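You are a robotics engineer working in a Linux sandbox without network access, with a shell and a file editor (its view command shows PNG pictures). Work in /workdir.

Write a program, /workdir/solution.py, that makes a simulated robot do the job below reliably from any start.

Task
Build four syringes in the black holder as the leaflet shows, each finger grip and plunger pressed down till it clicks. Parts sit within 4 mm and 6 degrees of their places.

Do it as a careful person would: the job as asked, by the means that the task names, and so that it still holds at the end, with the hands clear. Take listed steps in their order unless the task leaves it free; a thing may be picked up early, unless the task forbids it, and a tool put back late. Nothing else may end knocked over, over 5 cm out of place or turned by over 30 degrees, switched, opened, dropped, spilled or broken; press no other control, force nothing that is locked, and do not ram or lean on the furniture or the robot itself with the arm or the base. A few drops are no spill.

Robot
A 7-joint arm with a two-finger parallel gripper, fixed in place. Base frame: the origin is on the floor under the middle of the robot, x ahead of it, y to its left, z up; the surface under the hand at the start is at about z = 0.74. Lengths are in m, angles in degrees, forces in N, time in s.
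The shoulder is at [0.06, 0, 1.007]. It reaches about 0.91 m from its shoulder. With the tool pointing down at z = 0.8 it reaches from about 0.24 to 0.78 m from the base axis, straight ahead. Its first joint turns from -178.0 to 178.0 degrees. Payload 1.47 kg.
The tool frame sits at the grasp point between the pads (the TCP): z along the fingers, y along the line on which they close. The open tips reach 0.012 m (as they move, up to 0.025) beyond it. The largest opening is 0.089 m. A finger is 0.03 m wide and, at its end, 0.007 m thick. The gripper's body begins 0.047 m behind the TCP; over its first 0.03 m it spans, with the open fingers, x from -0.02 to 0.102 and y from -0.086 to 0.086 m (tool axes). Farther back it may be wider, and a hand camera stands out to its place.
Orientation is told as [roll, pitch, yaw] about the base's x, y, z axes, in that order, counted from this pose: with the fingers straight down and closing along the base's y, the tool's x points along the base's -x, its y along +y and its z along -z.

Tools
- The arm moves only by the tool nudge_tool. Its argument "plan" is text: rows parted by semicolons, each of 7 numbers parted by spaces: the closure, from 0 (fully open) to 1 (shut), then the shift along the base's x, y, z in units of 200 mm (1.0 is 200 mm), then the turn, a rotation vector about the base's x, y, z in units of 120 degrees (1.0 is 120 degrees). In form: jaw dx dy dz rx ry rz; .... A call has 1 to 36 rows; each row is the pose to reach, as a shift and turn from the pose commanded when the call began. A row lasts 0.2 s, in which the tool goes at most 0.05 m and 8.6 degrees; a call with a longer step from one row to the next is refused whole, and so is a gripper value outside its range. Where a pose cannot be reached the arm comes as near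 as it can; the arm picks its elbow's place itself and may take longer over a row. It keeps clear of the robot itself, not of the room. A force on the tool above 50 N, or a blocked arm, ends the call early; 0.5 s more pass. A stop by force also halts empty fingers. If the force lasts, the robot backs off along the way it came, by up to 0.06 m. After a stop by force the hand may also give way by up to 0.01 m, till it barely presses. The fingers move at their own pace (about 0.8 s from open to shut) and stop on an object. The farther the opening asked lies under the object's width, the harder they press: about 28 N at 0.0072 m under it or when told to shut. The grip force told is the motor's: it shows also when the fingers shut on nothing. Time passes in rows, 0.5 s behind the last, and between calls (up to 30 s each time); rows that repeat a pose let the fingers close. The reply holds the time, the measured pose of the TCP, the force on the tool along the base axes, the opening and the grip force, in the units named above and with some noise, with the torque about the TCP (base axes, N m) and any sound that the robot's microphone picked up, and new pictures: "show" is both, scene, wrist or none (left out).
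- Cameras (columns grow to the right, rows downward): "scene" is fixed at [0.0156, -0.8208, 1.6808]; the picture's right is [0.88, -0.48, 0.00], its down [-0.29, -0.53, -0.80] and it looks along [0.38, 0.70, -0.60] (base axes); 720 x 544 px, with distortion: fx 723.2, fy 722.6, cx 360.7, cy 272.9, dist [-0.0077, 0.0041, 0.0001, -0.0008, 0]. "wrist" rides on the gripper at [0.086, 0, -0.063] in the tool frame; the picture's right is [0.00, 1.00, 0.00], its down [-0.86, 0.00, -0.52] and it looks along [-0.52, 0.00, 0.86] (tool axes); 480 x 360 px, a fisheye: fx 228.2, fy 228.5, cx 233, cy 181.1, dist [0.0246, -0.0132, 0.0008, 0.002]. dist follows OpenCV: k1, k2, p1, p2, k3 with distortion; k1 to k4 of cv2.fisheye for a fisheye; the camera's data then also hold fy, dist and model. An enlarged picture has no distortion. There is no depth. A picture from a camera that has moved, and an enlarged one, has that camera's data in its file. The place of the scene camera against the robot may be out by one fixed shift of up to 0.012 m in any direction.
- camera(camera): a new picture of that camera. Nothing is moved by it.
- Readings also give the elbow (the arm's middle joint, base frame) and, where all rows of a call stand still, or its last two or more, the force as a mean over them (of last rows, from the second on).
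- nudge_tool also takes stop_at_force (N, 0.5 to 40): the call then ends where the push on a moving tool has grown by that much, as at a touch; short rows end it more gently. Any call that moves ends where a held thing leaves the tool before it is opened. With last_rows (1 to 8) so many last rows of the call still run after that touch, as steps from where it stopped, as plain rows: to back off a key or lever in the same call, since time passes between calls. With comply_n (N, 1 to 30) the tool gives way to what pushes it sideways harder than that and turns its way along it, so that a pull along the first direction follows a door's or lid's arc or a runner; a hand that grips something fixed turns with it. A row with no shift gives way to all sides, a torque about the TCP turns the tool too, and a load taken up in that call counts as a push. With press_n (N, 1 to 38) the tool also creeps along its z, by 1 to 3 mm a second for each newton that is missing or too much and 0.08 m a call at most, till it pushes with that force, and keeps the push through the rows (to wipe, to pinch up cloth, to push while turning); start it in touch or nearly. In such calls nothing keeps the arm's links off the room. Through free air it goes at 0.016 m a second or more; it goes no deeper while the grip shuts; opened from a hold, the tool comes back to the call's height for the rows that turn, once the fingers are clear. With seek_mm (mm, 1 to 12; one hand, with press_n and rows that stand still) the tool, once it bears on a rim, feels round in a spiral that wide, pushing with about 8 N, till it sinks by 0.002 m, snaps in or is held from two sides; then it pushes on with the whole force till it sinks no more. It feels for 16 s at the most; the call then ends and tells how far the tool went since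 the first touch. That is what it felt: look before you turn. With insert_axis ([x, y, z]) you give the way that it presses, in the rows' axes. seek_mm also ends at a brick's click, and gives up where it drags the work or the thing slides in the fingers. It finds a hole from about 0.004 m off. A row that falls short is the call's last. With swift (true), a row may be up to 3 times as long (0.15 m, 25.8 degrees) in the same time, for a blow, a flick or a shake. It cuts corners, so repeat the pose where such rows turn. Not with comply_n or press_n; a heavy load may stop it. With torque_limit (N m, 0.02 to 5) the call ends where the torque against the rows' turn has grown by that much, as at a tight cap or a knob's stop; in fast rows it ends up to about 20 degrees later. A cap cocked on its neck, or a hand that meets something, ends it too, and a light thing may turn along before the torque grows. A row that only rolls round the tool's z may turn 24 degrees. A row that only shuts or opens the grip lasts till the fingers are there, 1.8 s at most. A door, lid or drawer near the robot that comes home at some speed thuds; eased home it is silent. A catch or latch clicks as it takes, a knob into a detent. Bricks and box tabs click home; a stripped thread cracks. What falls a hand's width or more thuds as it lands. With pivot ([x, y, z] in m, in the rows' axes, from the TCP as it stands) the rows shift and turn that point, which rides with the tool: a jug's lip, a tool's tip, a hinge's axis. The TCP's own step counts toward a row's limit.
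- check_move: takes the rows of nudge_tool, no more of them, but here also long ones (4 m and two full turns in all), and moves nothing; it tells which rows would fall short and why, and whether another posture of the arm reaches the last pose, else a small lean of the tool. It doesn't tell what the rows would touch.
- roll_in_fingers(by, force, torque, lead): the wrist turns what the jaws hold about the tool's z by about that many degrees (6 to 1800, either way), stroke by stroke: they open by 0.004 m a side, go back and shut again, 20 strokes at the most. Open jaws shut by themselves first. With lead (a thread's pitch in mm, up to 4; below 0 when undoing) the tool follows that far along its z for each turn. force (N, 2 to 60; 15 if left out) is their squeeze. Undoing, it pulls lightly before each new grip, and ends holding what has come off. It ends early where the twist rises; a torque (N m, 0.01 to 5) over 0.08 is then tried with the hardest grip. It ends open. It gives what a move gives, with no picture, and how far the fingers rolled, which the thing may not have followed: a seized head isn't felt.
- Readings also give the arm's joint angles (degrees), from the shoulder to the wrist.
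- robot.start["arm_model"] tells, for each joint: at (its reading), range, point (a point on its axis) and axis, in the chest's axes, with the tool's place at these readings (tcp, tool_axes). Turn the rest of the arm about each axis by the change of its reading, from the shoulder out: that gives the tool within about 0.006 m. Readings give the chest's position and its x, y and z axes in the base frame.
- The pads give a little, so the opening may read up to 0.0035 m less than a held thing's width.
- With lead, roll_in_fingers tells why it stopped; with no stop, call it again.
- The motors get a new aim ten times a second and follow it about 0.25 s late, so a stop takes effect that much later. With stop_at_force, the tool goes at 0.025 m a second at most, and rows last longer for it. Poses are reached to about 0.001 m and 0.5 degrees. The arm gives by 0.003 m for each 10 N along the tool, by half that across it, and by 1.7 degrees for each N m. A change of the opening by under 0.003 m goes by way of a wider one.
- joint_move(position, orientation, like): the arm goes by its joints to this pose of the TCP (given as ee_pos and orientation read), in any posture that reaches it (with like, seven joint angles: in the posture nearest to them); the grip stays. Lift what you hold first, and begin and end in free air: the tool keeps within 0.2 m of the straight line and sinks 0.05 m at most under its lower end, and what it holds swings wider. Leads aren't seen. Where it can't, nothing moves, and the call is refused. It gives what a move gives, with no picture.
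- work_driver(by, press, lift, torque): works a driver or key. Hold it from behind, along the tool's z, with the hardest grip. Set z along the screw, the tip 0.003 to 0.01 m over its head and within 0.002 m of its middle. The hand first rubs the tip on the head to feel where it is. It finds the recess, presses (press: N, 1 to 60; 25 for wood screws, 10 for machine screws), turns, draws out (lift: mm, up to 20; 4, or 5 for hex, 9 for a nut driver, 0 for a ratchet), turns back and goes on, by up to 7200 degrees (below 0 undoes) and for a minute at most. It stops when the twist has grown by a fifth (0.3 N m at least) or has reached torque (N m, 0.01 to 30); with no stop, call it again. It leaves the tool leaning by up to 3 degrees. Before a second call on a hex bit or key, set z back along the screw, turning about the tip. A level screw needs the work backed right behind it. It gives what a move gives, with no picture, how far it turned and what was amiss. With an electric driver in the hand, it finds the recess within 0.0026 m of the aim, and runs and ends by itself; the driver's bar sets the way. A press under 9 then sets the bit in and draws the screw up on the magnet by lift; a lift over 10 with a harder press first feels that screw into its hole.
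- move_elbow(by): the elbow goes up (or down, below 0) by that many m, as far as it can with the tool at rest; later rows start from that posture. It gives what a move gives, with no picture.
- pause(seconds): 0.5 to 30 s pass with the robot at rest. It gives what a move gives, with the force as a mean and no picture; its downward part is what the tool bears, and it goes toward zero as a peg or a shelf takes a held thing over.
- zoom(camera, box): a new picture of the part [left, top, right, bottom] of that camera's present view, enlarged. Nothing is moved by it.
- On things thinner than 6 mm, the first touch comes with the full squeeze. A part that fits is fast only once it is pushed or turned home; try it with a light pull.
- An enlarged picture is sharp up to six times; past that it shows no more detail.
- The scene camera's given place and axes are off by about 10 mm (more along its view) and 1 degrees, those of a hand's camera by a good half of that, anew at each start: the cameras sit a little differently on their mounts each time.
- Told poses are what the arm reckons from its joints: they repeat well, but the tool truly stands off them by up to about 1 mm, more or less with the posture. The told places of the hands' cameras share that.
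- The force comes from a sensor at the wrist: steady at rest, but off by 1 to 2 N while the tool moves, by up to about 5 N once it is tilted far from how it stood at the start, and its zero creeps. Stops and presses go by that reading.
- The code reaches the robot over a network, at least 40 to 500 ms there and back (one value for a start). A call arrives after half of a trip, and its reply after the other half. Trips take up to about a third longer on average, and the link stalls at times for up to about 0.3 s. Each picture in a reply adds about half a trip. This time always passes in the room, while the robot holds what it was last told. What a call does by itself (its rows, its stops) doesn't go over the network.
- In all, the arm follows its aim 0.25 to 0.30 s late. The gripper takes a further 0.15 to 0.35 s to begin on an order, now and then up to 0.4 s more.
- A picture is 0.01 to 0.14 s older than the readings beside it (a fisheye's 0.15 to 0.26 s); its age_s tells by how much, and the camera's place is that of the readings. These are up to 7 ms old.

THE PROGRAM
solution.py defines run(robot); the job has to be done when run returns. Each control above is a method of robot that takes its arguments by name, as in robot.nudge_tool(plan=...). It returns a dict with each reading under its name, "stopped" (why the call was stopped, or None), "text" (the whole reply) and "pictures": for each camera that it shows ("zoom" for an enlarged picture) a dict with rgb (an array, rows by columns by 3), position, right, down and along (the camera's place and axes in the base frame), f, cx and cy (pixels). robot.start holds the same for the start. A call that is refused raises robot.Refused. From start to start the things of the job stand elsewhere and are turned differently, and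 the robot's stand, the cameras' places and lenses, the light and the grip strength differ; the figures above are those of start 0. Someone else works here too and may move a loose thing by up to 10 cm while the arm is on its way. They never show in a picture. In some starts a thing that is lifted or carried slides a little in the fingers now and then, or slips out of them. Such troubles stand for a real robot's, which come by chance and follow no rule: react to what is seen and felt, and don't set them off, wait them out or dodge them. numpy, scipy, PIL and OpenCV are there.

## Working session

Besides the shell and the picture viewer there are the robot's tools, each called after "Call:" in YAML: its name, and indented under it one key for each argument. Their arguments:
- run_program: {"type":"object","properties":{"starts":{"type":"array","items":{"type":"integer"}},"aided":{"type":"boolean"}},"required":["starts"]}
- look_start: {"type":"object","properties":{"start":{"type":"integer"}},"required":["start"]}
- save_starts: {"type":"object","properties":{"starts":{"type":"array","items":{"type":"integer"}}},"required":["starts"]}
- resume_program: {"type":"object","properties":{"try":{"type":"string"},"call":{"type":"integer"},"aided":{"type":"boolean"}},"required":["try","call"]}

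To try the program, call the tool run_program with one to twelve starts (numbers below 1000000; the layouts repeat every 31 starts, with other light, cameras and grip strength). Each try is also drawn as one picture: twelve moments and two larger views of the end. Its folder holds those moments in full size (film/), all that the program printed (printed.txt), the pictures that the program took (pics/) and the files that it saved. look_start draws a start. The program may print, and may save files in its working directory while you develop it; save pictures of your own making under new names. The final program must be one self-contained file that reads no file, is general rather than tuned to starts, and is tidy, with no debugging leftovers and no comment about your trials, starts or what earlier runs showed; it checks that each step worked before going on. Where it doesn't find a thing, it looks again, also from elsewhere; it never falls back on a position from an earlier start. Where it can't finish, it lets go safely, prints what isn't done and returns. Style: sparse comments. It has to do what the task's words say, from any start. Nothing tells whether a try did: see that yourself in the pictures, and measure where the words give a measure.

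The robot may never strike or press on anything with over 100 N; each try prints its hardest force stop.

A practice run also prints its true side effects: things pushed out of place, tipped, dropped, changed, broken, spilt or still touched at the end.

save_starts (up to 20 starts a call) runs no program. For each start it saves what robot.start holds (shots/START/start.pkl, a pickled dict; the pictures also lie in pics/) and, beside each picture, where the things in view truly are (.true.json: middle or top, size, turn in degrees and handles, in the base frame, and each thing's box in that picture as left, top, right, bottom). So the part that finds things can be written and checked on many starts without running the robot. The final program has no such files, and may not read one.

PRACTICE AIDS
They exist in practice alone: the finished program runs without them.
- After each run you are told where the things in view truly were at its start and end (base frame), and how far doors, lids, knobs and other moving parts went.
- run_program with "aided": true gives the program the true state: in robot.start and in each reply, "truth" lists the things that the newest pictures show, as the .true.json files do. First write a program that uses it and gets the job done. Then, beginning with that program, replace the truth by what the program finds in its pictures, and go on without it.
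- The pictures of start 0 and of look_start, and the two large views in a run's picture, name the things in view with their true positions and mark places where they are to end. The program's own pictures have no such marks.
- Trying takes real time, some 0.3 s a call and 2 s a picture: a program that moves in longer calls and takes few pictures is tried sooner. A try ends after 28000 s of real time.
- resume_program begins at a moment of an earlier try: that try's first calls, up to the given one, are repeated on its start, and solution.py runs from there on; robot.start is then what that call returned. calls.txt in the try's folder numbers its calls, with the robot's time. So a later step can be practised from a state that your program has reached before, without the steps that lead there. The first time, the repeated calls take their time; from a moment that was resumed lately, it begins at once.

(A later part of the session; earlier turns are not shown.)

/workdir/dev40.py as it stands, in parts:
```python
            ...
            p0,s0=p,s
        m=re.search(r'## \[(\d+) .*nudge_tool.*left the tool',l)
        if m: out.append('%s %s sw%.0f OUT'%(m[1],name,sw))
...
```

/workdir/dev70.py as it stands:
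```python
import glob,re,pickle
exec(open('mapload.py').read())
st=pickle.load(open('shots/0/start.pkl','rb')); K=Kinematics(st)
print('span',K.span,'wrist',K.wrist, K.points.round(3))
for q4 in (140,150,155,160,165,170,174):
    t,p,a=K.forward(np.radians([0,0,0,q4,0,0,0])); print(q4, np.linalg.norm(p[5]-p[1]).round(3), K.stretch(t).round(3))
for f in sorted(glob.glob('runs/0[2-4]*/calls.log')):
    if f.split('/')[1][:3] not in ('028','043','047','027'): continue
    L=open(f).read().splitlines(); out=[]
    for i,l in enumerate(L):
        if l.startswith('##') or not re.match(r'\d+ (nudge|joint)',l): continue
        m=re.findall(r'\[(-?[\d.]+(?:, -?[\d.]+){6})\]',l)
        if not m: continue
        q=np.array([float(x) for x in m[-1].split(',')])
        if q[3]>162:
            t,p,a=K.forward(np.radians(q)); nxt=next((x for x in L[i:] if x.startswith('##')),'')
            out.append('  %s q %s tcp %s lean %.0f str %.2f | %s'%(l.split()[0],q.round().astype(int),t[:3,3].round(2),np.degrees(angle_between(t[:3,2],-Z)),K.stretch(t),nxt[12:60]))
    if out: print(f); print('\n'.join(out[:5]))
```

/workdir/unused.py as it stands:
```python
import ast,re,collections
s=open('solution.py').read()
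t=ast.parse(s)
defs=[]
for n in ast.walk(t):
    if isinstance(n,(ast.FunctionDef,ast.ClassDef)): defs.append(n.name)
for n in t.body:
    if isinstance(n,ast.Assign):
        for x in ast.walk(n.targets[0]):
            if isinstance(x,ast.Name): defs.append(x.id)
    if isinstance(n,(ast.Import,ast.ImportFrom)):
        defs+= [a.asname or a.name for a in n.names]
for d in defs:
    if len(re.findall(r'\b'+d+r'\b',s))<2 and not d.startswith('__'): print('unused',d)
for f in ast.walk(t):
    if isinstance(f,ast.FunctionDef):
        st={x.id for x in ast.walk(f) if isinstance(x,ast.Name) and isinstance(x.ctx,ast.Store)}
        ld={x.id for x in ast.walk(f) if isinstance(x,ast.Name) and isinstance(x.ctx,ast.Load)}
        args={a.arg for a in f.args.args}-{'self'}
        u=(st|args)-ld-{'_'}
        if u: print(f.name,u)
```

Call:
run_program:
  starts: [620,623,624,628,629,631,632,636,638,642,648,669]
  aided: false

```text
start 620: the program ran to its end; ended at 903 s after 467 calls; force stops 0; side effects: none; picture: runs/049_start620/film.png
truly, at the start (base frame, m): glass barrel middle [0.515, 0.351, 0.793], turned 159.0 degrees; glass barrel middle [0.588, 0.23, 0.793], turned -63.0 degrees; glass barrel middle [0.689, 0.377, 0.793], turned 24.0 degrees; glass barrel middle [0.454, 0.164, 0.752], turned 38.0 degrees; finger grip middle [0.446, 0.086, 0.745], turned 12.0 degrees; plunger middle [0.613, -0.199, 0.807], turned -58.0 degrees; finger grip middle [0.438, 0.42, 0.745], turned 143.0 degrees; plunger middle [0.64, -0.242, 0.807], turned -38.0 degrees; finger grip middle [0.32, 0.109, 0.745], turned -79.0 degrees; plunger middle [0.666, -0.284, 0.807], turned -18.0 degrees; finger grip middle [0.642, 0.142, 0.745], turned 28.0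 degrees; plunger middle [0.692, -0.327, 0.807], turned 2.0 degrees
truly, at the end (base frame, m): glass barrel middle [0.538, 0.218, 0.801], turned 130.0 degrees; glass barrel middle [0.537, -0.102, 0.801], turned 177.0 degrees; glass barrel middle [0.538, -0.037, 0.801], turned 55.0 degrees; glass barrel middle [0.538, 0.153, 0.802], turned 5.0 degrees; finger grip middle [0.538, -0.037, 0.855], turned 91.0 degrees; plunger middle [0.538, 0.153, 0.83], turned -13.0 degrees; finger grip middle [0.538, -0.102, 0.855], turned 91.0 degrees; plunger middle [0.538, 0.218, 0.83], turned 44.0 degrees; finger grip middle [0.538, 0.218, 0.855], turned -90.0 degrees; plunger middle [0.538, -0.037, 0.83], turned 57.0 degrees; finger grip middle [0.538, 0.153, 0.855], turned -91.0 degrees; plunger middle [0.538, -0.102, 0.83], turned 62.0 degrees; barrel stand middle [0.608, 0.358, 0.767], turned 0.0 degrees
[176 t=363] ASIDE barrel
[195 t=403] nudge_tool stopped in row 11: the held thing left the tool; the commanded pose is now the measured one | heard thud
[195 t=403] Setback: stopped in row 11: the held thing left the tool; the commanded pose is now the measured one.
[219 t=423] looked around for barrel
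[452 t=875] CORRECTED finger grip astray 0.1 mm 0.3 deg
[467 t=903] All four syringes are built.
[467 t=903] real 1160 cpu 66 pics 132 MB 311

start 623: the program ran to its end; ended at 919 s after 416 calls; force stops 0; side effects: none; picture: runs/049_start623/film.png
truly, at the start (base frame, m): glass barrel middle [0.539, 0.327, 0.793], turned 127.0 degrees; glass barrel middle [0.414, 0.107, 0.793], turned 50.0 degrees; glass barrel middle [0.669, 0.502, 0.793], turned -135.0 degrees; glass barrel middle [0.458, 0.042, 0.793], turned -145.0 degrees; finger grip middle [0.329, 0.132, 0.745], turned -18.0 degrees; plunger middle [0.546, -0.233, 0.807], turned -98.0 degrees; finger grip middle [0.306, -0.126, 0.745], turned 130.0 degrees; plunger middle [0.539, -0.282, 0.807], turned -78.0 degrees; finger grip middle [0.639, 0.147, 0.745], turned -169.0 degrees; plunger middle [0.532, -0.332, 0.807], turned -58.0 degrees; finger grip middle [0.693, -0.159, 0.745], turned 60.0 degrees; plunger middle [0.524, -0.381, 0.807], turned -38.0 degrees; plunger stand middle [0.535, -0.307, 0.755], turned -8.0 degrees
truly, at the end (base frame, m): glass barrel middle [0.538, 0.218, 0.801], turned 94.0 degrees; glass barrel middle [0.538, 0.153, 0.802], turned -98.0 degrees; glass barrel middle [0.538, -0.037, 0.802], turned 35.0 degrees; finger grip middle [0.538, 0.218, 0.855], turned 88.0 degrees; plunger middle [0.538, -0.037, 0.83], turned -108.0 degrees; finger grip middle [0.538, 0.153, 0.855], turned -90.0 degrees; plunger middle [0.538, 0.218, 0.83], turned 24.0 degrees; finger grip middle [0.538, -0.037, 0.855], turned 90.0 degrees; plunger middle [0.538, -0.102, 0.83], turned -148.0 degrees; finger grip middle [0.538, -0.102, 0.855], turned 91.0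 degrees; plunger middle [0.538, 0.153, 0.83], turned 4.0 degrees; barrel stand middle [0.608, 0.358, 0.767], turned 0.0 degrees; leaflet middle [0.812, 0.139, 0.873], turned -92.0 degrees
[209 t=481] seek snap
[230 t=523] seek snap
[252 t=568] seek snap
[273 t=614] seek snap
[345 t=762] CORRECTED finger grip astray 0.1 mm 0.1 deg
[401 t=885] CORRECTED finger grip astray 0.8 mm 0.1 deg
[416 t=919] All four syringes are built.
[416 t=919] real 1122 cpu 55 pics 105 MB 298

start 624: the program ran to its end; ended at 834 s after 395 calls; force stops 0; side effects: none; picture: runs/049_start624/film.png
truly, at the start (base frame, m): glass barrel middle [0.548, 0.542, 0.793], turned 70.0 degrees; glass barrel middle [0.653, 0.367, 0.793], turned 145.0 degrees; glass barrel middle [0.656, 0.613, 0.793], turned 88.0 degrees; glass barrel middle [0.626, 0.113, 0.793], turned -51.0 degrees; finger grip middle [0.423, 0.132, 0.745], turned -89.0 degrees; plunger middle [0.721, -0.084, 0.807], turned -92.0 degrees; finger grip middle [0.481, 0.412, 0.745], turned -32.0 degrees; plunger middle [0.72, -0.134, 0.807], turned -72.0 degrees; finger grip middle [0.362, -0.024, 0.745], turned 87.0 degrees; plunger middle [0.718, -0.184, 0.807], turned -52.0 degrees; finger grip middle [0.636, 0.247, 0.745], turned 68.0 degrees; plunger middle [0.716, -0.234, 0.807], turned -32.0 degrees; leaflet middle [0.828, 0.226, 0.873], turned -81.0 degrees; plunger stand middle [0.719, -0.159, 0.755], turned -2.0 degrees
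truly, at the end (base frame, m): glass barrel middle [0.538, 0.318, 0.802], turned 99.0 degrees; glass barrel middle [0.538, -0.002, 0.802], turned 49.0 degrees; glass barrel middle [0.538, 0.063, 0.801], turned -120.0 degrees; glass barrel middle [0.538, 0.253, 0.802], turned 24.0 degrees; finger grip middle [0.538, 0.063, 0.855], turned 92.0 degrees; plunger middle [0.538, 0.318, 0.83], turned -7.0 degrees; finger grip middle [0.538, -0.002, 0.855], turned 92.0 degrees; plunger middle [0.538, 0.063, 0.83], turned -151.0 degrees; finger grip middle [0.538, 0.253, 0.855], turned -90.0 degrees; plunger middle [0.538, 0.253, 0.83], turned 98.0 degrees; finger grip middle [0.538, 0.318, 0.855], turned 87.0 degrees; plunger middle [0.538, -0.002, 0.83], turned -125.0 degrees; barrel stand middle [0.608, 0.458, 0.767], turned 0.0 degrees
[256 t=550] seek snap
[395 t=834] All four syringes are built.
[395 t=834] real 1032 cpu 52 pics 102 MB 296

start 628: the program ran to its end; ended at 783 s after 384 calls; force stops 0; side effects: none; picture: runs/049_start628/film.png
truly, at the start (base frame, m): glass barrel middle [0.584, 0.2, 0.793], turned 64.0 degrees; glass barrel middle [0.492, 0.417, 0.793], turned 40.0 degrees; glass barrel middle [0.624, 0.353, 0.793], turned 70.0 degrees; glass barrel middle [0.468, 0.334, 0.793], turned 71.0 degrees; finger grip middle [0.426, 0.296, 0.745], turned 3.0 degrees; plunger middle [0.648, -0.218, 0.807], turned -95.0 degrees; finger grip middle [0.436, 0.052, 0.745], turned -40.0 degrees; plunger middle [0.644, -0.268, 0.807], turned -75.0 degrees; finger grip middle [0.346, 0.057, 0.745], turned -35.0 degrees; plunger middle [0.64, -0.318, 0.807], turned -55.0 degrees; finger grip middle [0.655, 0.168, 0.745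], turned 46.0 degrees; plunger middle [0.635, -0.368, 0.807], turned -35.0 degrees; barrel stand middle [0.57, 0.379, 0.767], turned 4.0 degrees
truly, at the end (base frame, m): glass barrel middle [0.538, -0.102, 0.801], turned -56.0 degrees; glass barrel middle [0.538, 0.218, 0.801], turned -18.0 degrees; glass barrel middle [0.538, -0.037, 0.801], turned -21.0 degrees; finger grip middle [0.538, 0.218, 0.855], turned -91.0 degrees; plunger middle [0.538, 0.218, 0.83], turned 175.0 degrees; finger grip middle [0.538, -0.102, 0.855], turned -91.0 degrees; plunger middle [0.538, 0.153, 0.83], turned -150.0 degrees; finger grip middle [0.538, -0.037, 0.855], turned 90.0 degrees; plunger middle [0.538, -0.102, 0.83], turned -145.0 degrees; finger grip middle [0.538, 0.153, 0.855], turned -88.0 degrees; plunger middle [0.538, -0.037, 0.83], turned 55.0 degrees; barrel stand middle [0.57, 0.379, 0.767], turned 4.0 degrees; leaflet middle [0.821, 0.111, 0.873], turned -95.0 degrees
[226 t=461] seek snap
[247 t=501] seek snap
[384 t=783] All four syringes are built.
[384 t=783] real 989 cpu 50 pics 101 MB 291

start 629: the program ran to its end; ended at 936 s after 439 calls; force stops 0; side effects: none; picture: runs/049_start629/film.png
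truly, at the start (base frame, m): glass barrel middle [0.66, 0.13, 0.793], turned 101.0 degrees; glass barrel middle [0.475, 0.361, 0.793], turned -21.0 degrees; glass barrel middle [0.532, 0.34, 0.793], turned -21.0 degrees; glass barrel middle [0.541, 0.06, 0.759], turned 108.0 degrees; finger grip middle [0.417, 0.212, 0.745], turned -178.0 degrees; plunger middle [0.632, -0.209, 0.807], turned -78.0 degrees; finger grip middle [0.656, 0.172, 0.745], turned 159.0 degrees; plunger middle [0.642, -0.258, 0.807], turned -58.0 degrees; finger grip middle [0.376, 0.129, 0.745], turned 172.0 degrees; plunger middle [0.652, -0.307, 0.807], turned -38.0 degrees; finger grip middle [0.363, -0.168, 0.745], turned -13.0 degrees; plunger middle [0.663, -0.356, 0.807], turned -18.0 degrees; plunger stand middle [0.647, -0.283, 0.755], turned 12.0 degrees
truly, at the end (base frame, m): glass barrel middle [0.538, -0.102, 0.801], turned -32.0 degrees; glass barrel middle [0.538, -0.037, 0.801], turned -122.0 degrees; glass barrel middle [0.538, 0.218, 0.801], turned -142.0 degrees; glass barrel middle [0.538, 0.153, 0.801], turned 78.0 degrees; finger grip middle [0.538, -0.102, 0.855], turned 90.0 degrees; plunger middle [0.538, -0.102, 0.83], turned -78.0 degrees; finger grip middle [0.538, 0.218, 0.855], turned 89.0 degrees; plunger middle [0.538, 0.218, 0.83], turned 17.0 degrees; finger grip middle [0.538, -0.037, 0.855], turned 90.0 degrees; plunger middle [0.538, 0.153, 0.83], turned -38.0 degrees; finger grip middle [0.538, 0.153, 0.855], turned 91.0 degrees; plunger middle [0.538, -0.037, 0.83], turned 57.0 degrees; barrel stand middle [0.608, 0.358, 0.767], turned 0.0 degrees; leaflet middle [0.812, 0.165, 0.873], turned -90.0 degrees
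[233 t=530] Setback: a finger grip is not where it was.
[262 t=565] looked around for finger grip
[439 t=936] All four syringes are built.
[439 t=936] real 1140 cpu 59 pics 125 MB 281

start 631: the program ran to its end; ended at 781 s after 404 calls; force stops 0; side effects: none; picture: runs/049_start631/film.png
truly, at the start (base frame, m): glass barrel middle [0.666, 0.464, 0.793], turned 38.0 degrees; glass barrel middle [0.51, 0.386, 0.793], turned 39.0 degrees; glass barrel middle [0.518, -0.024, 0.759], turned -47.0 degrees; glass barrel middle [0.427, -0.055, 0.793], turned 9.0 degrees; finger grip middle [0.265, -0.053, 0.745], turned -80.0 degrees; plunger middle [0.546, -0.261, 0.807], turned -70.0 degrees; finger grip middle [0.625, -0.091, 0.745], turned 118.0 degrees; plunger middle [0.563, -0.308, 0.807], turned -50.0 degrees; finger grip middle [0.411, 0.225, 0.745], turned -178.0 degrees; plunger middle [0.581, -0.355, 0.807], turned -30.0 degrees; finger grip middle [0.691, -0.224, 0.745], turned -113.0 degrees; plunger middle [0.598, -0.402, 0.807], turned -10.0 degrees
truly, at the end (base frame, m): glass barrel middle [0.538, 0.168, 0.802], turned -129.0 degrees; glass barrel middle [0.538, 0.103, 0.801], turned -32.0 degrees; glass barrel middle [0.538, -0.087, 0.801], turned -47.0 degrees; glass barrel middle [0.538, -0.152, 0.801], turned -112.0 degrees; finger grip middle [0.538, 0.103, 0.855], turned 92.0 degrees; plunger middle [0.538, -0.087, 0.83], turned -17.0 degrees; finger grip middle [0.538, -0.152, 0.855], turned 89.0 degrees; plunger middle [0.538, 0.103, 0.83], turned 34.0 degrees; finger grip middle [0.537, 0.168, 0.855], turned 90.0 degrees; plunger middle [0.538, -0.152, 0.83], turned -120.0 degrees; finger grip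 middle [0.538, -0.087, 0.855], turned 89.0 degrees; plunger middle [0.538, 0.168, 0.83], turned 75.0 degrees; barrel stand middle [0.608, 0.308, 0.767], turned 0.0 degrees; leaflet middle [0.814, 0.056, 0.873], turned -91.0 degrees
[327 t=631] CORRECTED finger grip astray 0.8 mm 0.1 deg
[404 t=780] All four syringes are built.
[404 t=780] real 1029 cpu 49 pics 105 MB 282

start 632: the program ran to its end; ended at 867 s after 462 calls; force stops 0; side effects: none; picture: runs/049_start632/film.png
truly, at the start (base frame, m): glass barrel middle [0.553, 0.541, 0.793], turned -85.0 degrees; glass barrel middle [0.701, 0.334, 0.753], turned -108.0 degrees; glass barrel middle [0.627, 0.117, 0.793], turned -22.0 degrees; glass barrel middle [0.469, 0.142, 0.793], turned -137.0 degrees; finger grip middle [0.332, 0.256, 0.745], turned -152.0 degrees; plunger middle [0.5, -0.173, 0.807], turned -75.0 degrees; finger grip middle [0.465, 0.342, 0.745], turned -43.0 degrees; plunger middle [0.513, -0.221, 0.807], turned -55.0 degrees; finger grip middle [0.654, -0.237, 0.745], turned 155.0 degrees; plunger middle [0.526, -0.269, 0.807], turned -35.0 degrees; finger grip middle [0.649, 0.224, 0.745], turned 37.0 degrees; plunger middle [0.539, -0.317, 0.807], turned -15.0 degrees; plunger stand middle [0.519, -0.245, 0.755], turned 15.0 degrees
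truly, at the end (base frame, m): glass barrel middle [0.538, 0.268, 0.801], turned -130.0 degrees; glass barrel middle [0.538, 0.013, 0.802], turned 151.0 degrees; glass barrel middle [0.538, -0.052, 0.802], turned -171.0 degrees; glass barrel middle [0.538, 0.203, 0.801], turned 161.0 degrees; finger grip middle [0.538, 0.203, 0.855], turned -91.0 degrees; plunger middle [0.539, -0.052, 0.83], turned -179.0 degrees; finger grip middle [0.538, 0.268, 0.855], turned 90.0 degrees; plunger middle [0.538, 0.013, 0.83], turned -160.0 degrees; finger grip middle [0.538, 0.013, 0.855], turned 90.0 degrees; plunger middle [0.538, 0.268, 0.83], turned -19.0 degrees; finger grip middle [0.539, -0.052, 0.855], turned 91.0 degrees; plunger middle [0.538, 0.203, 0.83], turned 61.0 degrees; barrel stand middle [0.608, 0.39, 0.767], turned 8.0 degrees
[179 t=361] ASIDE barrel
[236 t=474] Setback: a finger grip is not where it was.
[264 t=498] looked around for finger grip
[462 t=867] All four syringes are built.
[462 t=867] real 1117 cpu 58 pics 127 MB 278

start 636: the program ran to its end; ended at 681 s after 383 calls; force stops 0; side effects: none; picture: runs/049_start636/film.png
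truly, at the start (base frame, m): glass barrel middle [0.488, 0.432, 0.793], turned -142.0 degrees; glass barrel middle [0.597, 0.192, 0.793], turned 20.0 degrees; glass barrel middle [0.459, 0.055, 0.793], turned 31.0 degrees; glass barrel middle [0.599, 0.137, 0.793], turned -66.0 degrees; finger grip middle [0.437, 0.278, 0.745], turned -42.0 degrees; plunger middle [0.606, -0.229, 0.807], turned -58.0 degrees; finger grip middle [0.385, -0.077, 0.745], turned -63.0 degrees; plunger middle [0.632, -0.271, 0.807], turned -38.0 degrees; finger grip middle [0.346, 0.056, 0.745], turned 105.0 degrees; plunger middle [0.659, -0.313, 0.807], turned -18.0 degrees; finger grip middle [0.643, 0.046, 0.745], turned 124.0 degrees; plunger middle [0.686, -0.356, 0.807], turned 2.0 degrees; plunger stand middle [0.646, -0.292, 0.755], turned 32.0 degrees; leaflet middle [0.81, 0.169, 0.873], turned -87.0 degrees
truly, at the end (base frame, m): glass barrel middle [0.538, -0.037, 0.801], turned -129.0 degrees; glass barrel middle [0.538, -0.102, 0.801], turned -67.0 degrees; glass barrel middle [0.538, 0.153, 0.801], turned 30.0 degrees; glass barrel middle [0.538, 0.218, 0.801], turned -21.0 degrees; finger grip middle [0.538, -0.102, 0.855], turned -89.0 degrees; plunger middle [0.538, -0.037, 0.83], turned 2.0 degrees; finger grip middle [0.538, 0.218, 0.855], turned 90.0 degrees; plunger middle [0.538, -0.102, 0.83], turned 7.0 degrees; finger grip middle [0.538, 0.153, 0.855], turned -90.0 degrees; plunger middle [0.538, 0.218, 0.83], turned 150.0 degrees; finger grip middle [0.538, -0.037, 0.855], turned 90.0 degrees; plunger middle [0.538, 0.153, 0.83], turned 62.0 degrees; barrel stand middle [0.608, 0.358, 0.767], turned 0.0 degrees; leaflet middle [0.81, 0.169, 0.873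], turned -87.0 degrees
[206 t=372] seek snap
[383 t=681] All four syringes are built.
[383 t=681] real 885 cpu 46 pics 100 MB 291

start 638: the program ran to its end; ended at 919 s after 433 calls; force stops 0; side effects: none; picture: runs/049_start638/film.png
truly, at the start (base frame, m): glass barrel middle [0.481, 0.169, 0.793], turned 171.0 degrees; glass barrel middle [0.553, 0.068, 0.759], turned -83.0 degrees; glass barrel middle [0.702, 0.071, 0.793], turned -24.0 degrees; glass barrel middle [0.615, 0.261, 0.76], turned 60.0 degrees; finger grip middle [0.508, -0.023, 0.745], turned 25.0 degrees; plunger middle [0.653, -0.252, 0.807], turned -74.0 degrees; finger grip middle [0.407, -0.018, 0.745], turned -163.0 degrees; plunger middle [0.666, -0.3, 0.807], turned -54.0 degrees; finger grip middle [0.452, 0.167, 0.745], turned 106.0 degrees; plunger middle [0.68, -0.348, 0.807], turned -34.0 degrees; finger grip middle [0.54, -0.255, 0.745], turned 126.0 degrees; plunger middle [0.694, -0.396, 0.807], turned -14.0 degrees; barrel stand middle [0.676, 0.259, 0.767], turned -1.0 degrees
truly, at the end (base frame, m): glass barrel middle [0.588, -0.152, 0.801], turned 63.0 degrees; glass barrel middle [0.588, 0.103, 0.801], turned -171.0 degrees; glass barrel middle [0.588, -0.087, 0.802], turned 150.0 degrees; glass barrel middle [0.588, 0.168, 0.802], turned -161.0 degrees; finger grip middle [0.588, 0.103, 0.855], turned 90.0 degrees; plunger middle [0.588, 0.103, 0.83], turned 1.0 degrees; finger grip middle [0.588, -0.087, 0.855], turned -91.0 degrees; plunger middle [0.588, -0.152, 0.83], turned -159.0 degrees; finger grip middle [0.588, 0.168, 0.855], turned 90.0 degrees; plunger middle [0.588, 0.168, 0.83], turned 56.0 degrees; finger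 grip middle [0.588, -0.152, 0.855], turned -90.0 degrees; plunger middle [0.588, -0.087, 0.83], turned 1.0 degrees; barrel stand middle [0.676, 0.259, 0.767], turned -1.0 degrees
[235 t=496] seek snap
[257 t=557] seek None
[273 t=590] seek snap
[277 t=595] CORRECTED finger grip astray 3.1 mm 0.6 deg
[291 t=618] CORRECTED finger grip astray 1.8 mm 1.0 deg
[308 t=666] seek None
[310 t=669] Setback: fell short.
[433 t=919] All four syringes are built.
[433 t=919] real 1199 cpu 46 pics 110 MB 278

start 642: the program ran to its end; ended at 868 s after 484 calls; force stops 0; side effects: none; picture: runs/049_start642/film.png
truly, at the start (base frame, m): glass barrel middle [0.788, -0.247, 0.793], turned 97.0 degrees; glass barrel middle [0.443, -0.425, 0.759], turned 41.0 degrees; glass barrel middle [0.415, -0.266, 0.793], turned -107.0 degrees; glass barrel middle [0.728, -0.142, 0.793], turned 180.0 degrees; finger grip middle [0.41, -0.547, 0.745], turned -137.0 degrees; plunger middle [0.363, -0.607, 0.807], turned -139.0 degrees; finger grip middle [0.162, -0.454, 0.745], turned 140.0 degrees; plunger middle [0.326, -0.64, 0.807], turned -119.0 degrees; finger grip middle [0.242, -0.36, 0.745], turned 151.0 degrees; plunger middle [0.288, -0.672, 0.807], turned -99.0 degrees; finger grip middle [0.164, -0.647, 0.745], turned 168.0 degrees; plunger middle [0.25, -0.705, 0.807], turned -79.0 degrees; barrel stand middle [0.637, -0.23, 0.767], turned -38.0 degrees
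truly, at the end (base frame, m): glass barrel middle [0.319, -0.512, 0.801], turned -85.0 degrees; glass barrel middle [0.453, -0.378, 0.801], turned 130.0 degrees; glass barrel middle [0.273, -0.558, 0.801], turned 133.0 degrees; glass barrel middle [0.5, -0.332, 0.801], turned 139.0 degrees; finger grip middle [0.319, -0.512, 0.855], turned -135.0 degrees; plunger middle [0.453, -0.378, 0.83], turned 131.0 degrees; finger grip middle [0.453, -0.378, 0.855], turned -134.0 degrees; plunger middle [0.5, -0.332, 0.83], turned 151.0 degrees; finger grip middle [0.5, -0.332, 0.855], turned 45.0 degrees; plunger middle [0.319, -0.512, 0.83], turned -15.0 degrees; finger grip middle [0.273, -0.558, 0.855], turned -135.0 degrees; plunger middle [0.273, -0.558, 0.83], turned -34.0 degrees; barrel stand middle [0.637, -0.23, 0.767], turned -38.0 degrees
[176 t=348] ASIDE barrel
[234 t=451] nudge_tool stopped in row 5: the held thing left the tool; the commanded pose is now the measured one | heard None
[234 t=451] Setback: stopped in row 5: the held thing left the tool; the commanded pose is now the measured one.
[257 t=469] looked around for finger grip
[323 t=591] Setback: no finger grip can be reached.
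[333 t=610] Setback: a finger grip is not where it was.
[448 t=806] CORRECTED finger grip astray 0.6 mm 0.1 deg
[484 t=868] All four syringes are built.
[484 t=868] real 1167 cpu 61 pics 132 MB 293

start 648: the program ran to its end; ended at 860 s after 439 calls; force stops 0; side effects: none; picture: runs/049_start648/film.png
truly, at the start (base frame, m): glass barrel middle [0.45, 0.334, 0.793], turned 79.0 degrees; glass barrel middle [0.477, 0.184, 0.793], turned 120.0 degrees; glass barrel middle [0.587, 0.074, 0.793], turned 78.0 degrees; glass barrel middle [0.601, -0.022, 0.755], turned -53.0 degrees; finger grip middle [0.436, 0.106, 0.745], turned 37.0 degrees; plunger middle [0.557, -0.258, 0.807], turned -73.0 degrees; finger grip middle [0.419, 0.301, 0.745], turned 24.0 degrees; plunger middle [0.571, -0.306, 0.807], turned -53.0 degrees; finger grip middle [0.342, 0.075, 0.745], turned -46.0 degrees; plunger middle [0.586, -0.354, 0.807], turned -33.0 degrees; finger grip middle [0.646, -0.021, 0.745], turned 21.0 degrees; plunger middle [0.6, -0.402, 0.807], turned -13.0 degrees; plunger stand middle [0.579, -0.33, 0.755], turned 17.0 degrees
truly, at the end (base frame, m): glass barrel middle [0.538, 0.103, 0.801], turned 49.0 degrees; glass barrel middle [0.538, -0.152, 0.801], turned 120.0 degrees; glass barrel middle [0.538, 0.168, 0.802], turned 4.0 degrees; glass barrel middle [0.538, -0.087, 0.802], turned -83.0 degrees; finger grip middle [0.538, 0.103, 0.855], turned 90.0 degrees; plunger middle [0.538, -0.087, 0.83], turned -178.0 degrees; finger grip middle [0.538, -0.152, 0.855], turned -89.0 degrees; plunger middle [0.538, -0.152, 0.83], turned 7.0 degrees; finger grip middle [0.538, 0.168, 0.855], turned 90.0 degrees; plunger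 middle [0.538, 0.168, 0.83], turned 42.0 degrees; finger grip middle [0.539, -0.087, 0.855], turned -91.0 degrees; plunger middle [0.538, 0.103, 0.83], turned -88.0 degrees; barrel stand middle [0.608, 0.308, 0.767], turned 0.0 degrees
[165 t=329] nudge_tool stopped in row 7: the held thing left the tool; the commanded pose is now the measured one | heard None
[165 t=329] Setback: stopped in row 7: the held thing left the tool; the commanded pose is now the measured one.
[187 t=347] looked around for barrel
[199 t=390] Setback: a barrel is not where it was.
[262 t=519] seek snap
[323 t=632] seek snap
[439 t=860] All four syringes are built.
[439 t=860] real 1130 cpu 69 pics 125 MB 319

start 669: the program ran to its end; ended at 792 s after 390 calls; force stops 0; side effects: none; picture: runs/049_start669/film.png
truly, at the start (base frame, m): glass barrel middle [0.481, 0.169, 0.793], turned 171.0 degrees; glass barrel middle [0.553, 0.068, 0.759], turned -83.0 degrees; glass barrel middle [0.702, 0.071, 0.793], turned -24.0 degrees; glass barrel middle [0.615, 0.261, 0.76], turned 60.0 degrees; finger grip middle [0.508, -0.023, 0.745], turned 25.0 degrees; plunger middle [0.653, -0.252, 0.807], turned -74.0 degrees; finger grip middle [0.407, -0.018, 0.745], turned -163.0 degrees; plunger middle [0.666, -0.3, 0.807], turned -54.0 degrees; finger grip middle [0.452, 0.167, 0.745], turned 106.0 degrees; plunger middle [0.68, -0.348, 0.807], turned -34.0 degrees; finger grip middle [0.54, -0.255, 0.745], turned 126.0 degrees; plunger middle [0.694, -0.396, 0.807], turned -14.0 degrees; barrel stand middle [0.676, 0.259, 0.767], turned -1.0 degrees
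truly, at the end (base frame, m): glass barrel middle [0.588, -0.087, 0.801], turned 82.0 degrees; glass barrel middle [0.588, 0.103, 0.801], turned -169.0 degrees; glass barrel middle [0.588, -0.152, 0.801], turned -128.0 degrees; glass barrel middle [0.588, 0.168, 0.802], turned -140.0 degrees; finger grip middle [0.588, -0.087, 0.855], turned 91.0 degrees; plunger middle [0.588, -0.152, 0.83], turned -14.0 degrees; finger grip middle [0.588, 0.103, 0.855], turned -91.0 degrees; plunger middle [0.588, -0.087, 0.83], turned -159.0 degrees; finger grip middle [0.588, 0.168, 0.855], turned 89.0 degrees; plunger middle [0.588, 0.103, 0.83], turned -34.0 degrees; finger grip middle [0.588, -0.152, 0.855], turned 90.0 degrees; plunger middle [0.588, 0.168, 0.83], turned 46.0 degrees; barrel stand middle [0.676, 0.259, 0.767], turned -1.0 degrees
[390 t=792] All four syringes are built.
[390 t=792] real 1022 cpu 44 pics 103 MB 291
```

```bash
cd /workdir && sed -i "s/not in ('028','043','047','027')/not in ('049',)/; s/q\[3\]>162/q[3]>166/; s/runs\/0\[2-4\]/runs\/0[2-9]/" dev70.py && python3 dev70.py | tail -n +15; for s in 620:195 642:234 648:165; do n=${s%:*}; c=${s#*:}; echo "== $n"; awk -v c=$c '/^## \[/{split($2,a,"["); k=a[2]+0; if(k>=c-12&&k<=c)print; next} {if($1>=c-4&&$1<=c)print}' runs/049_start$n/calls.log | cut -c1-230; done; echo == 638; awk '/^## \[/{split($2,a,"["); k=a[2]+0; if(k>=246&&k<=325)print; next} {if(($1>=253&&$1<=260)||($1>=304&&$1<=312))print}' runs/049_start638/calls.log | cut -c1-260
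```

```text
runs/049_start620/calls.log
  309 q [ 24  -8  -2 167  -1  21 -77] tcp [0.32 0.11 0.77] lean 0 str 0.39 | 0]   fit finger grip v[98] ok q=0.99/0.99 [0.320
  312 q [ 24  -8  -2 167  -1  21 -77] tcp [0.32 0.11 0.77] lean 0 str 0.39 | 4] PICKED finger grip swing -0.0 roll 0.0 at [ 0
  313 q [ 24  -8  -2 167  -1  21 -77] tcp [0.32 0.11 0.77] lean 0 str 0.39 | 4] PICKED finger grip swing -0.0 roll 0.0 at [ 0
  314 q [ 24  -9  -2 167  -1  22 -78] tcp [0.32 0.11 0.77] lean 0 str 0.39 | 0]   fit finger grip v[99] ok q=0.97/0.97 [0.538
runs/049_start623/calls.log
  262 q [ 22 -14 -57 167 -31  24  60] tcp [ 0.3  -0.13  0.76] lean 0 str 0.38 | 9]   fit finger grip v[72] ok q=0.99/0.99 [ 0.30
  265 q [ 23 -14 -58 166 -30  24  59] tcp [ 0.31 -0.13  0.77] lean 0 str 0.39 | 3] PICKED finger grip swing -0.0 roll 0.0 at [ 0
  266 q [ 23 -14 -58 166 -30  24  59] tcp [ 0.31 -0.13  0.77] lean 0 str 0.39 | 3] PICKED finger grip swing -0.0 roll 0.0 at [ 0
  267 q [ 21 -16 -57 166 -31  26  60] tcp [ 0.31 -0.13  0.77] lean 0 str 0.39 | 3]   fit finger grip v[73] ok q=0.99/0.99 [0.535
runs/049_start631/calls.log
  241 q [-36 -26  16 166  17  53  15] tcp [ 0.27 -0.06  0.82] lean 14 str 0.38 | 2]   fit finger grip v[70] ok q=1.00/1.00 [ 0.26
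  244 q [-34 -16  17 170  19  39  14] tcp [ 0.26 -0.05  0.77] lean 14 str 0.36 | 6]   fit finger grip v[71] ok q=0.99/0.99 [ 0.26
  247 q [-34 -16  17 170  19  39  14] tcp [ 0.26 -0.05  0.77] lean 14 str 0.36 | 0] PICKED finger grip swing 14.0 roll 0.0 at [ 9
  248 q [-34 -16  18 170  19  39  14] tcp [ 0.26 -0.05  0.77] lean 14 str 0.36 | 0] PICKED finger grip swing 14.0 roll 0.0 at [ 9
  249 q [-34 -18  17 170  19  40  15] tcp [ 0.26 -0.05  0.77] lean 14 str 0.36 | 1]   fit finger grip v[72] ok q=0.96/0.96 [0.536
== 620
## [183 t=376]   fit barrel v[56, 57] ok q=0.97/0.97 [0.3238 0.2818 0.753 ] tilt 87.4
## [188 t=389]   fit barrel v[58] ok q=0.90/0.90 [0.3241 0.282  0.753 ] tilt 88.3
191 zoom  {'camera': 'wrist', 'box': [89, 8, 369, 287]} None None None None None None None None
## [191 t=394]   fit barrel v[59] ok q=0.95/0.95 [0.3239 0.2818 0.7531] tilt 88.8
192 nudge_tool 2 {'stop_at_force': 4} 396.6 [0.3568, 0.2375, 0.7697] [0.0, 29.0, -53.9] [-0.4, 0.1, 0.0] 0.052 [28.1, 11.4, -1.3, 141.7, 46.1, 42.0, -138.2] None None
193 nudge_tool 3 {} 398.6 [0.3569, 0.2375, 0.7697] [0.0, 29.0, -53.8] [-0.4, 0.2, 0.1] 0.0296 [28.1, 11.4, -1.3, 141.7, 46.1, 42.0, -138.2] None None
## [193 t=399] PICKED barrel swing 60.0 roll 0.0 at [86.4  0.  68.3] w 32/52 width 0.0296 q [  28.   11.   -1.  142.   46.   42. -138.]
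194 nudge_tool 3 {'stop_at_force': 8} 400.0 [0.3565, 0.2372, 0.7752] [0.0, 29.0, -53.8] [-0.3, 0.0, -0.5] 0.0296 [28.2, 10.5, -1.4, 141.9, 45.4, 42.6, -137.4] None None
195 nudge_tool 33 {} 402.9 [0.3736, 0.2323, 0.9378] [-8.0, 29.9, -72.0] [0.4, -1.0, -0.2] 0.0 [24.2, -8.6, -3.3, 134.1, 32.7, 65.9, -105.9] thud stopped in row 11: the held thing left the tool; the commanded pose is now the measur
## [195 t=403] nudge_tool stopped in row 11: the held thing left the tool; the commanded pose is now the measured one | heard thud
## [195 t=403] Setback: stopped in row 11: the held thing left the tool; the commanded pose is now the measured one.
== 642
## [222 t=432]   fit finger grip v[66] ok q=1.00/1.00 [ 0.1624 -0.6475  0.7454] tilt 0.0
## [227 t=441]   fit finger grip v[67] ok q=0.99/0.99 [ 0.409  -0.5472  0.7454] tilt 0.0
230 zoom  {'camera': 'wrist', 'box': [171, 150, 309, 288]} None None None None None None None None
## [230 t=445]   fit finger grip v[68] ok q=0.99/0.99 [ 0.4092 -0.5473  0.7454] tilt 0.0
231 nudge_tool 2 {'stop_at_force': 4} 446.4 [0.4171, -0.5454, 0.768] [-0.1, 0.0, 10.7] [-0.5, -0.2, 0.3] 0.0588 [-24.7, 62.5, -51.0, 75.2, 49.4, 65.0, 88.6] None None
232 nudge_tool 3 {} 448.3 [0.4171, -0.546, 0.7697] [-0.1, 0.1, 10.8] [-0.5, 1.0, 3.7] 0.0364 [-24.8, 62.4, -51.1, 74.9, 49.3, 65.2, 88.7] None None
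## [232 t=448] PICKED finger grip swing -0.0 roll 0.0 at [ 8.   0.  27.6] w 39/59 width 0.0364 q [-25.  62. -51.  75.  49.  65.  89.]
233 nudge_tool 3 {'stop_at_force': 8} 449.6 [0.4168, -0.5456, 0.7728] [-0.1, 0.0, 10.7] [0.0, 0.0, -0.1] 0.0364 [-24.7, 62.1, -51.2, 75.1, 49.1, 65.4, 88.7] None None
234 nudge_tool 28 {} 451.2 [0.4182, -0.5472, 0.8836] [-0.9, -0.3, 10.9] [0.5, -0.9, 3.6] 0.0 [-23.8, 54.0, -56.2, 71.1, 44.0, 75.4, 91.3] None stopped in row 5: the held thing left the tool; the commanded pose is now the measured 
## [234 t=451] nudge_tool stopped in row 5: the held thing left the tool; the commanded pose is now the measured one | heard None
## [234 t=451] Setback: stopped in row 5: the held thing left the tool; the commanded pose is now the measured one.
== 648
## [153 t=305]   seated v52 q=0.50 [0.5381 0.1016 0.8019] tilt 0.4
## [153 t=305] CONFIRM barrel 0.095 sure True clicked False 
## [158 t=316]   fit barrel v[53] ok q=0.85/0.85 [ 0.6011 -0.0224  0.7555] tilt 82.4
161 zoom  {'camera': 'wrist', 'box': [104, 64, 356, 316]} None None None None None None None None
## [161 t=321]   fit barrel v[54] ok q=0.90/0.90 [ 0.6009 -0.0228  0.7559] tilt 81.6
162 nudge_tool 2 {'stop_at_force': 4} 323.2 [0.5777, -0.043, 0.783] [0.0, 21.5, -139.7] [1.3, 0.3, -0.3] 0.0336 [-29.4, 22.2, 22.4, 129.2, 27.1, 17.9, -74.8] None None
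163 nudge_tool 3 {} 325.2 [0.5778, -0.0429, 0.783] [0.0, 21.6, -139.7] [1.2, 0.3, -0.1] 0.0224 [-29.4, 22.2, 22.5, 129.2, 27.1, 17.9, -74.8] None None
## [163 t=325] PICKED barrel swing 60.0 roll 0.0 at [64.6  0.  63.5] w 23/34 width 0.0224 q [-29.  22.  22. 129.  27.  18. -75.]
164 nudge_tool 3 {'stop_at_force': 8} 326.7 [0.5777, -0.0426, 0.7881] [-0.1, 21.5, -139.7] [1.0, 0.4, -0.7] 0.0224 [-29.4, 21.4, 22.3, 129.2, 27.0, 18.6, -74.4] None None
165 nudge_tool 28 {} 329.0 [0.5781, -0.0429, 0.9374] [0.4, 21.7, -139.7] [0.3, 0.7, -0.5] 0.0 [-29.8, 2.8, 20.3, 124.1, 23.5, 41.2, -66.0] None stopped in row 7: the held thing left the tool; the commanded pose is now the measured
## [165 t=329] nudge_tool stopped in row 7: the held thing left the tool; the commanded pose is now the measured one | heard None
## [165 t=329] Setback: stopped in row 7: the held thing left the tool; the commanded pose is now the measured one.
== 638
## [248 t=522]   fit finger grip v[72] ok q=0.99/0.99 [ 0.4083 -0.0177  0.7454] tilt 0.0
## [250 t=526] PICKED finger grip swing -0.0 roll 0.0 at [ 0.   0.  25.6] w 39/59 width 0.0389 q [-12.   3.   9. 154.  -1.  23. 129.]
253 pause  {'seconds': 0.5} 534.2 [0.5892, -0.0868, 0.9505] [0.1, 0.0, 122.2] [0.4, 0.1, -0.1] 0.0389 [-12.0, 13.5, 3.0, 102.8, -0.8, 63.8, 49.1] None None
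254 zoom  {'camera': 'wrist', 'box': [136, 116, 320, 300]} None None None None None None None None
## [254 t=534]   fit finger grip v[73] ok q=0.96/0.96 [ 0.5904 -0.0869  0.9295] tilt 0.8
## [254 t=534]   in hand swing -0.1 roll -0.7 at [ 0.7 -0.9 26. ] w 39/59
## [254 t=534]   seated v73 q=0.71 [ 0.5891 -0.0871  0.8019] tilt 0.3
## [254 t=534]   mouth [-0.  -0.6  0. ]
255 nudge_tool 7 {} 537.1 [0.5881, -0.0874, 0.8849] [-0.6, 0.3, 121.6] [0.3, -0.1, -0.2] 0.0389 [-11.9, 16.8, 2.6, 109.7, -0.7, 52.9, 49.4] None None
256 nudge_tool 12 {'stop_at_force': 4} 539.4 [0.5883, -0.0876, 0.881] [-0.6, 0.3, 121.6] [0.0, 0.3, 0.5] 0.0389 [-11.8, 17.2, 2.5, 109.9, -0.7, 52.3, 49.4] None stopped in row 7: the force on the tool changed by as much as was asked; the commanded pose now lie
257 nudge_tool 3 {'press_n': 8, 'seek_mm': 3, 'insert_axis': [0, 0, -1]} 556.9 [0.5871, -0.087, 0.8786] [-1.1, 0.3, 121.7] [1.2, -1.1, 6.6] 0.0389 [-11.4, 16.9, 2.0, 110.8, 0.0, 51.3, 48.9] None None
## [257 t=557] seek None
## [257 t=557]   pushed True height 2.2 clicks 2
258 nudge_tool 3 {} 559.2 [0.587, -0.0868, 0.8788] [-1.1, 0.2, 121.7] [0.0, 0.1, 0.2] 0.049 [-11.4, 16.8, 2.0, 110.8, 0.0, 51.3, 48.8] None None
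259 nudge_tool 6 {} 561.3 [0.5846, -0.0861, 0.9237] [-0.7, 0.0, 122.2] [0.2, 0.2, -0.2] 0.049 [-11.2, 13.6, 1.9, 107.4, 0.0, 58.5, 48.4] None None
260 pause  {'seconds': 0.5} 562.7 [0.5846, -0.0862, 0.9235] [-0.7, 0.0, 122.2] [0.2, 0.1, -0.2] 0.049 [-11.2, 13.6, 1.9, 107.4, 0.0, 58.5, 48.4] None None
## [261 t=563]   fit finger grip v[74] ok q=1.00/1.00 [ 0.5888 -0.0878  0.8584] tilt 6.4
## [261 t=563] CONFIRM finger grip -0.095 sure True clicked False astray 0.6 mm 1.0 deg
## [265 t=569]   fit finger grip v[75] ok q=1.00/1.00 [ 0.5889 -0.0877  0.8582] tilt 7.1
## [268 t=575]   fit finger grip v[76] ok q=0.99/0.99 [ 0.5889 -0.0873  0.8582] tilt 7.6
## [270 t=579] PICKED finger grip swing -0.0 roll 0.0 at [ 0.   0.  25.6] w 39/59 width 0.0374 q [-13.  21.   0. 104.   7.  59.  57.]
## [273 t=590] seek snap
## [273 t=590]   pushed True height -0.0 clicks 3
## [277 t=595]   fit finger grip v[77] ok q=1.00/1.00 [ 0.59   -0.0834  0.8558] tilt 3.9
## [277 t=595] CONFIRM finger grip -0.095 sure True clicked True astray 3.1 mm 0.6 deg
## [277 t=595] CORRECTED finger grip astray 3.1 mm 0.6 deg
## [281 t=602]   fit finger grip v[78] ok q=1.00/1.00 [ 0.5902 -0.0836  0.8559] tilt 4.1
## [284 t=607]   fit finger grip v[79] ok q=0.99/0.99 [ 0.5898 -0.0832  0.8557] tilt 3.6
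## [286 t=611] PICKED finger grip swing -0.0 roll 0.0 at [ 0.   0.  25.6] w 39/59 width 0.0382 q [ -6.  18.  -2. 109.  -4.  53.  69.]
## [291 t=618]   fit finger grip v[80] ok q=1.00/1.00 [ 0.5899 -0.0885  0.8558] tilt 0.9
## [291 t=618] CONFIRM finger grip -0.095 sure True clicked True astray 1.8 mm 1.0 deg
## [291 t=618] CORRECTED finger grip astray 1.8 mm 1.0 deg
## [296 t=628]   fit finger grip v[81] ok q=0.99/0.99 [ 0.5408 -0.2551  0.7454] tilt 0.0
## [299 t=633]   fit finger grip v[82] ok q=0.99/0.99 [ 0.5407 -0.2547  0.7454] tilt 0.0
## [301 t=637] PICKED finger grip swing -0.0 roll 0.0 at [ 0.   0.  25.6] w 39/59 width 0.0374 q [-21.  31.  -7. 111.   6.  39.  39.]
304 pause  {'seconds': 0.5} 643.8 [0.5892, -0.1523, 0.9513] [-0.1, -0.2, 74.1] [-0.1, -0.1, -0.2] 0.0374 [-7.9, 16.3, -9.4, 99.2, 3.1, 64.8, 87.7] None None
305 zoom  {'camera': 'wrist', 'box': [131, 116, 316, 301]} None None None None None None None None
## [305 t=644]   fit finger grip v[83] ok q=0.79/0.82 [ 0.5893 -0.1528  0.9325] tilt 2.3
## [305 t=644]   in hand swing 2.5 roll -0.2 at [ 0.7 -0.2 23.8] w 39/59
## [305 t=644]   seated v83 q=0.67 [ 0.5892 -0.1518  0.8019] tilt 0.2
## [305 t=644]   mouth [ 0.3 -0.   0. ]
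306 nudge_tool 7 {} 646.9 [0.589, -0.152, 0.8829] [-0.4, -2.4, 75.3] [-0.3, 0.5, -0.1] 0.0374 [-9.1, 20.1, -8.6, 105.6, 6.7, 54.4, 83.6] None None
307 nudge_tool 12 {'stop_at_force': 4} 648.7 [0.5893, -0.1527, 0.8818] [-0.5, -2.4, 75.3] [-0.1, 0.0, 0.4] 0.0374 [-9.2, 20.3, -8.7, 105.5, 6.7, 54.3, 83.5] None stopped in row 5: the force on the tool changed by as much as was asked; the commanded pose now li
308 nudge_tool 3 {'press_n': 8, 'seek_mm': 3, 'insert_axis': [0, 0, -1]} 666.2 [0.5912, -0.1511, 0.8808] [-0.5, -2.1, 74.4] [-2.9, 0.0, 9.0] 0.0374 [-8.2, 20.6, -9.4, 105.2, 6.7, 54.2, 84.7] None None
## [308 t=666] seek None
## [308 t=666]   pushed False height 6.5 clicks 3
309 nudge_tool 3 {'stop_at_force': 10} 667.7 [0.5909, -0.1504, 0.8807] [-0.3, -2.5, 75.1] [0.4, -0.1, 0.1] 0.0374 [-8.5, 20.5, -9.2, 105.3, 7.1, 54.4, 83.7] None None
310 pause  {'seconds': 0.5} 669.1 [0.5909, -0.1506, 0.8807] [-0.3, -2.6, 75.0] [0.1, 0.1, 0.1] 0.0374 [-8.5, 20.5, -9.2, 105.3, 7.1, 54.4, 83.7] None None
## [310 t=669] Setback: fell short.
311 pause  {'seconds': 0.5} 670.5 [0.5909, -0.1506, 0.8807] [-0.3, -2.6, 75.0] [0.2, 0.3, 0.1] 0.0374 [-8.5, 20.5, -9.2, 105.3, 7.1, 54.4, 83.7] None None
312 nudge_tool 26 {} 676.6 [0.5898, -0.1516, 0.946] [0.4, -1.5, -125.5] [0.0, 0.2, -0.8] 0.0374 [-21.7, 16.6, 7.2, 99.4, -4.0, 64.3, -67.5] None None
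## [315 t=680]   fit finger grip v[84] ok q=0.97/0.97 [ 0.5901 -0.1532  0.9292] tilt 1.7
## [315 t=680]   in hand swing 3.9 roll 0.1 at [-0.1  0.8 25.5] w 39/59
## [315 t=680]   seated v84 q=0.64 [ 0.5891 -0.1512  0.8019] tilt 0.7
## [315 t=680]   mouth [0.  1.3 0. ]
## [317 t=686]   pushed True height 0.2 clicks 4
## [321 t=691]   fit finger grip v[85] ok q=1.00/1.00 [ 0.5892 -0.1518  0.8561] tilt 1.0
## [321 t=691] CONFIRM finger grip -0.160 sure True clicked True astray 0.2 mm 0.2 deg
## [325 t=697]   fit plunger v[86] ok q=0.86/0.88 [ 0.654  -0.2502  0.8088] tilt 0.0
```

```bash
cd /workdir && for lay in 0 22 28; do echo "=== layout $lay"; for d in runs/0[2-4]*_start*; do n=${d##*start}; [ $((n%31)) -eq $lay ] && [ -f $d/calls.log ] && { echo "$d: $(grep -E 'PICKED|left the tool;.*heard|ASIDE' $d/calls.log | grep -v plunger | sed -E 's/^## \[[0-9]+ t=[0-9]+\] //; s/PICKED (barrel|finger grip) swing (-?[0-9]+)\.[0-9] roll [^ ]+ at \[ *(-?[0-9]+)[^]]*\] w ([0-9]+).* width 0.0([0-9]+).*/\1:\2@\3w\5/; s/finger grip/g/; s/barrel/b/; s/nudge_tool.*/SLIP/' | tr '\n' ' ')"; }; done; done; grep -l "left the tool" runs/0[2-4]*/printed.txt
```

```text
=== layout 0
runs/027_start155: b:-0@0w312 b:-15@-27w304 b:-0@0w291 b:75@31w224 ASIDE b b:30@47w291 g:-0@0w377 g:-0@0w387 g:-0@0w387 g:-0@0w387 
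runs/029_start186: b:-0@0w312 b:-15@-27w296 b:-0@0w312 b:75@31w224 b:75@31w224 ASIDE b b:30@43w296 
runs/032_start217: b:-0@0w296 b:-15@-27w312 b:-0@0w315 b:60@17w224 b:60@17w224 ASIDE b b:60@86w296 
runs/049_start620: b:-0@0w301 b:-15@-27w312 b:-0@0w296 b:-75@-31w224 ASIDE b b:60@86w296 SLIP b:60@86w296 g:-0@0w387 g:-0@0w376 g:-0@0w387 g:-0@0w387 g:-0@0w376 
=== layout 22
runs/028_start177: b:-0@0w311 b:30@52w292 b:-15@-27w311 b:-90@-105w303 ASIDE b b:45@69w296 g:-0@8w359 g:-0@0w377 g:-0@0w377 g:-0@0w389 
runs/043_start301: b:-0@0w313 b:30@52w297 b:-15@-27w292 b:-90@-105w305 ASIDE b b:60@86w297 g:-0@8w359 g:-0@0w389 g:-0@0w389 g:-0@0w375 
runs/049_start642: b:-0@0w296 b:30@52w296 b:-15@-27w291 b:-90@-105w304 ASIDE b b:60@86w296 g:-0@8w364 SLIP g:-0@0w377 g:-0@0w380 g:-0@0w377 g:-0@-8w387 g:-0@0w387 
=== layout 28
runs/043_start307: b:-0@0w291 b:-0@0w317 b:-0@0w312 b:60@64w224 g:-0@0w387 g:-0@0w387 g:-0@0w376 g:-0@0w387 
runs/049_start648: b:-0@0w304 b:-0@0w315 b:-0@0w308 b:60@64w224 SLIP b:60@64w224 g:-0@0w388 g:-0@0w388 g:-0@0w388 g:-0@0w388 
runs/021_start134/printed.txt
runs/029_start204/printed.txt
runs/030_start235/printed.txt
runs/031_start235/printed.txt
runs/034_start285/printed.txt
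runs/046_start325/printed.txt
runs/049_start620/printed.txt
runs/049_start642/printed.txt
runs/049_start648/printed.txt
```

```bash
cd /workdir && rm -rf src_v5 && cp -r src src_v5 && cat src/*.py > solution.py && cp solution.py final_d.py; diff final_c.py final_d.py; awk 'length > 120 {print FILENAME": "FNR": "length}' solution.py; python3 unused.py | grep -v map_; grep -c "pickle\|truth" solution.py
```

```text
28c28
< MAX_OPEN, MAX_LEAN, HOVER = 0.089, 1.1, 0.05
---
> MAX_OPEN, MAX_LEAN, HOVER, FOLDED = 0.089, 1.1, 0.05, 0.37
1016c1016,1017
<         costs = costs + lean ** 2 + 2 * np.maximum(roll - 2.3, 0) + 30 * np.maximum(stretch - 0.95, 0)
---
>         strain = np.abs(stretch - np.clip(stretch, FOLDED, 0.95))
>         costs = costs + lean ** 2 + 2 * np.maximum(roll - 2.3, 0) + 30 * strain
1610,1611c1611,1613
<         """The best hold by which a part can be both taken and seated, or None."""
<         holds = (hold for hold in self.picks(part) if part.seatable(hold))
---
>         """The best hold by which a part can be both taken and seated, without folding the arm tight; or None."""
>         holds = (hold for hold in self.picks(part) if part.seatable(hold)
>                  and self.arm.kinematics.stretch(backed(part.pose @ np.linalg.inv(hold.pose), HOVER)) > FOLDED)
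unused run
orient {'views'}
find {'views'}
fit_seated {'table'}
find {'sharp'}
ups {'hold'}
find {'sharp'}
0
```

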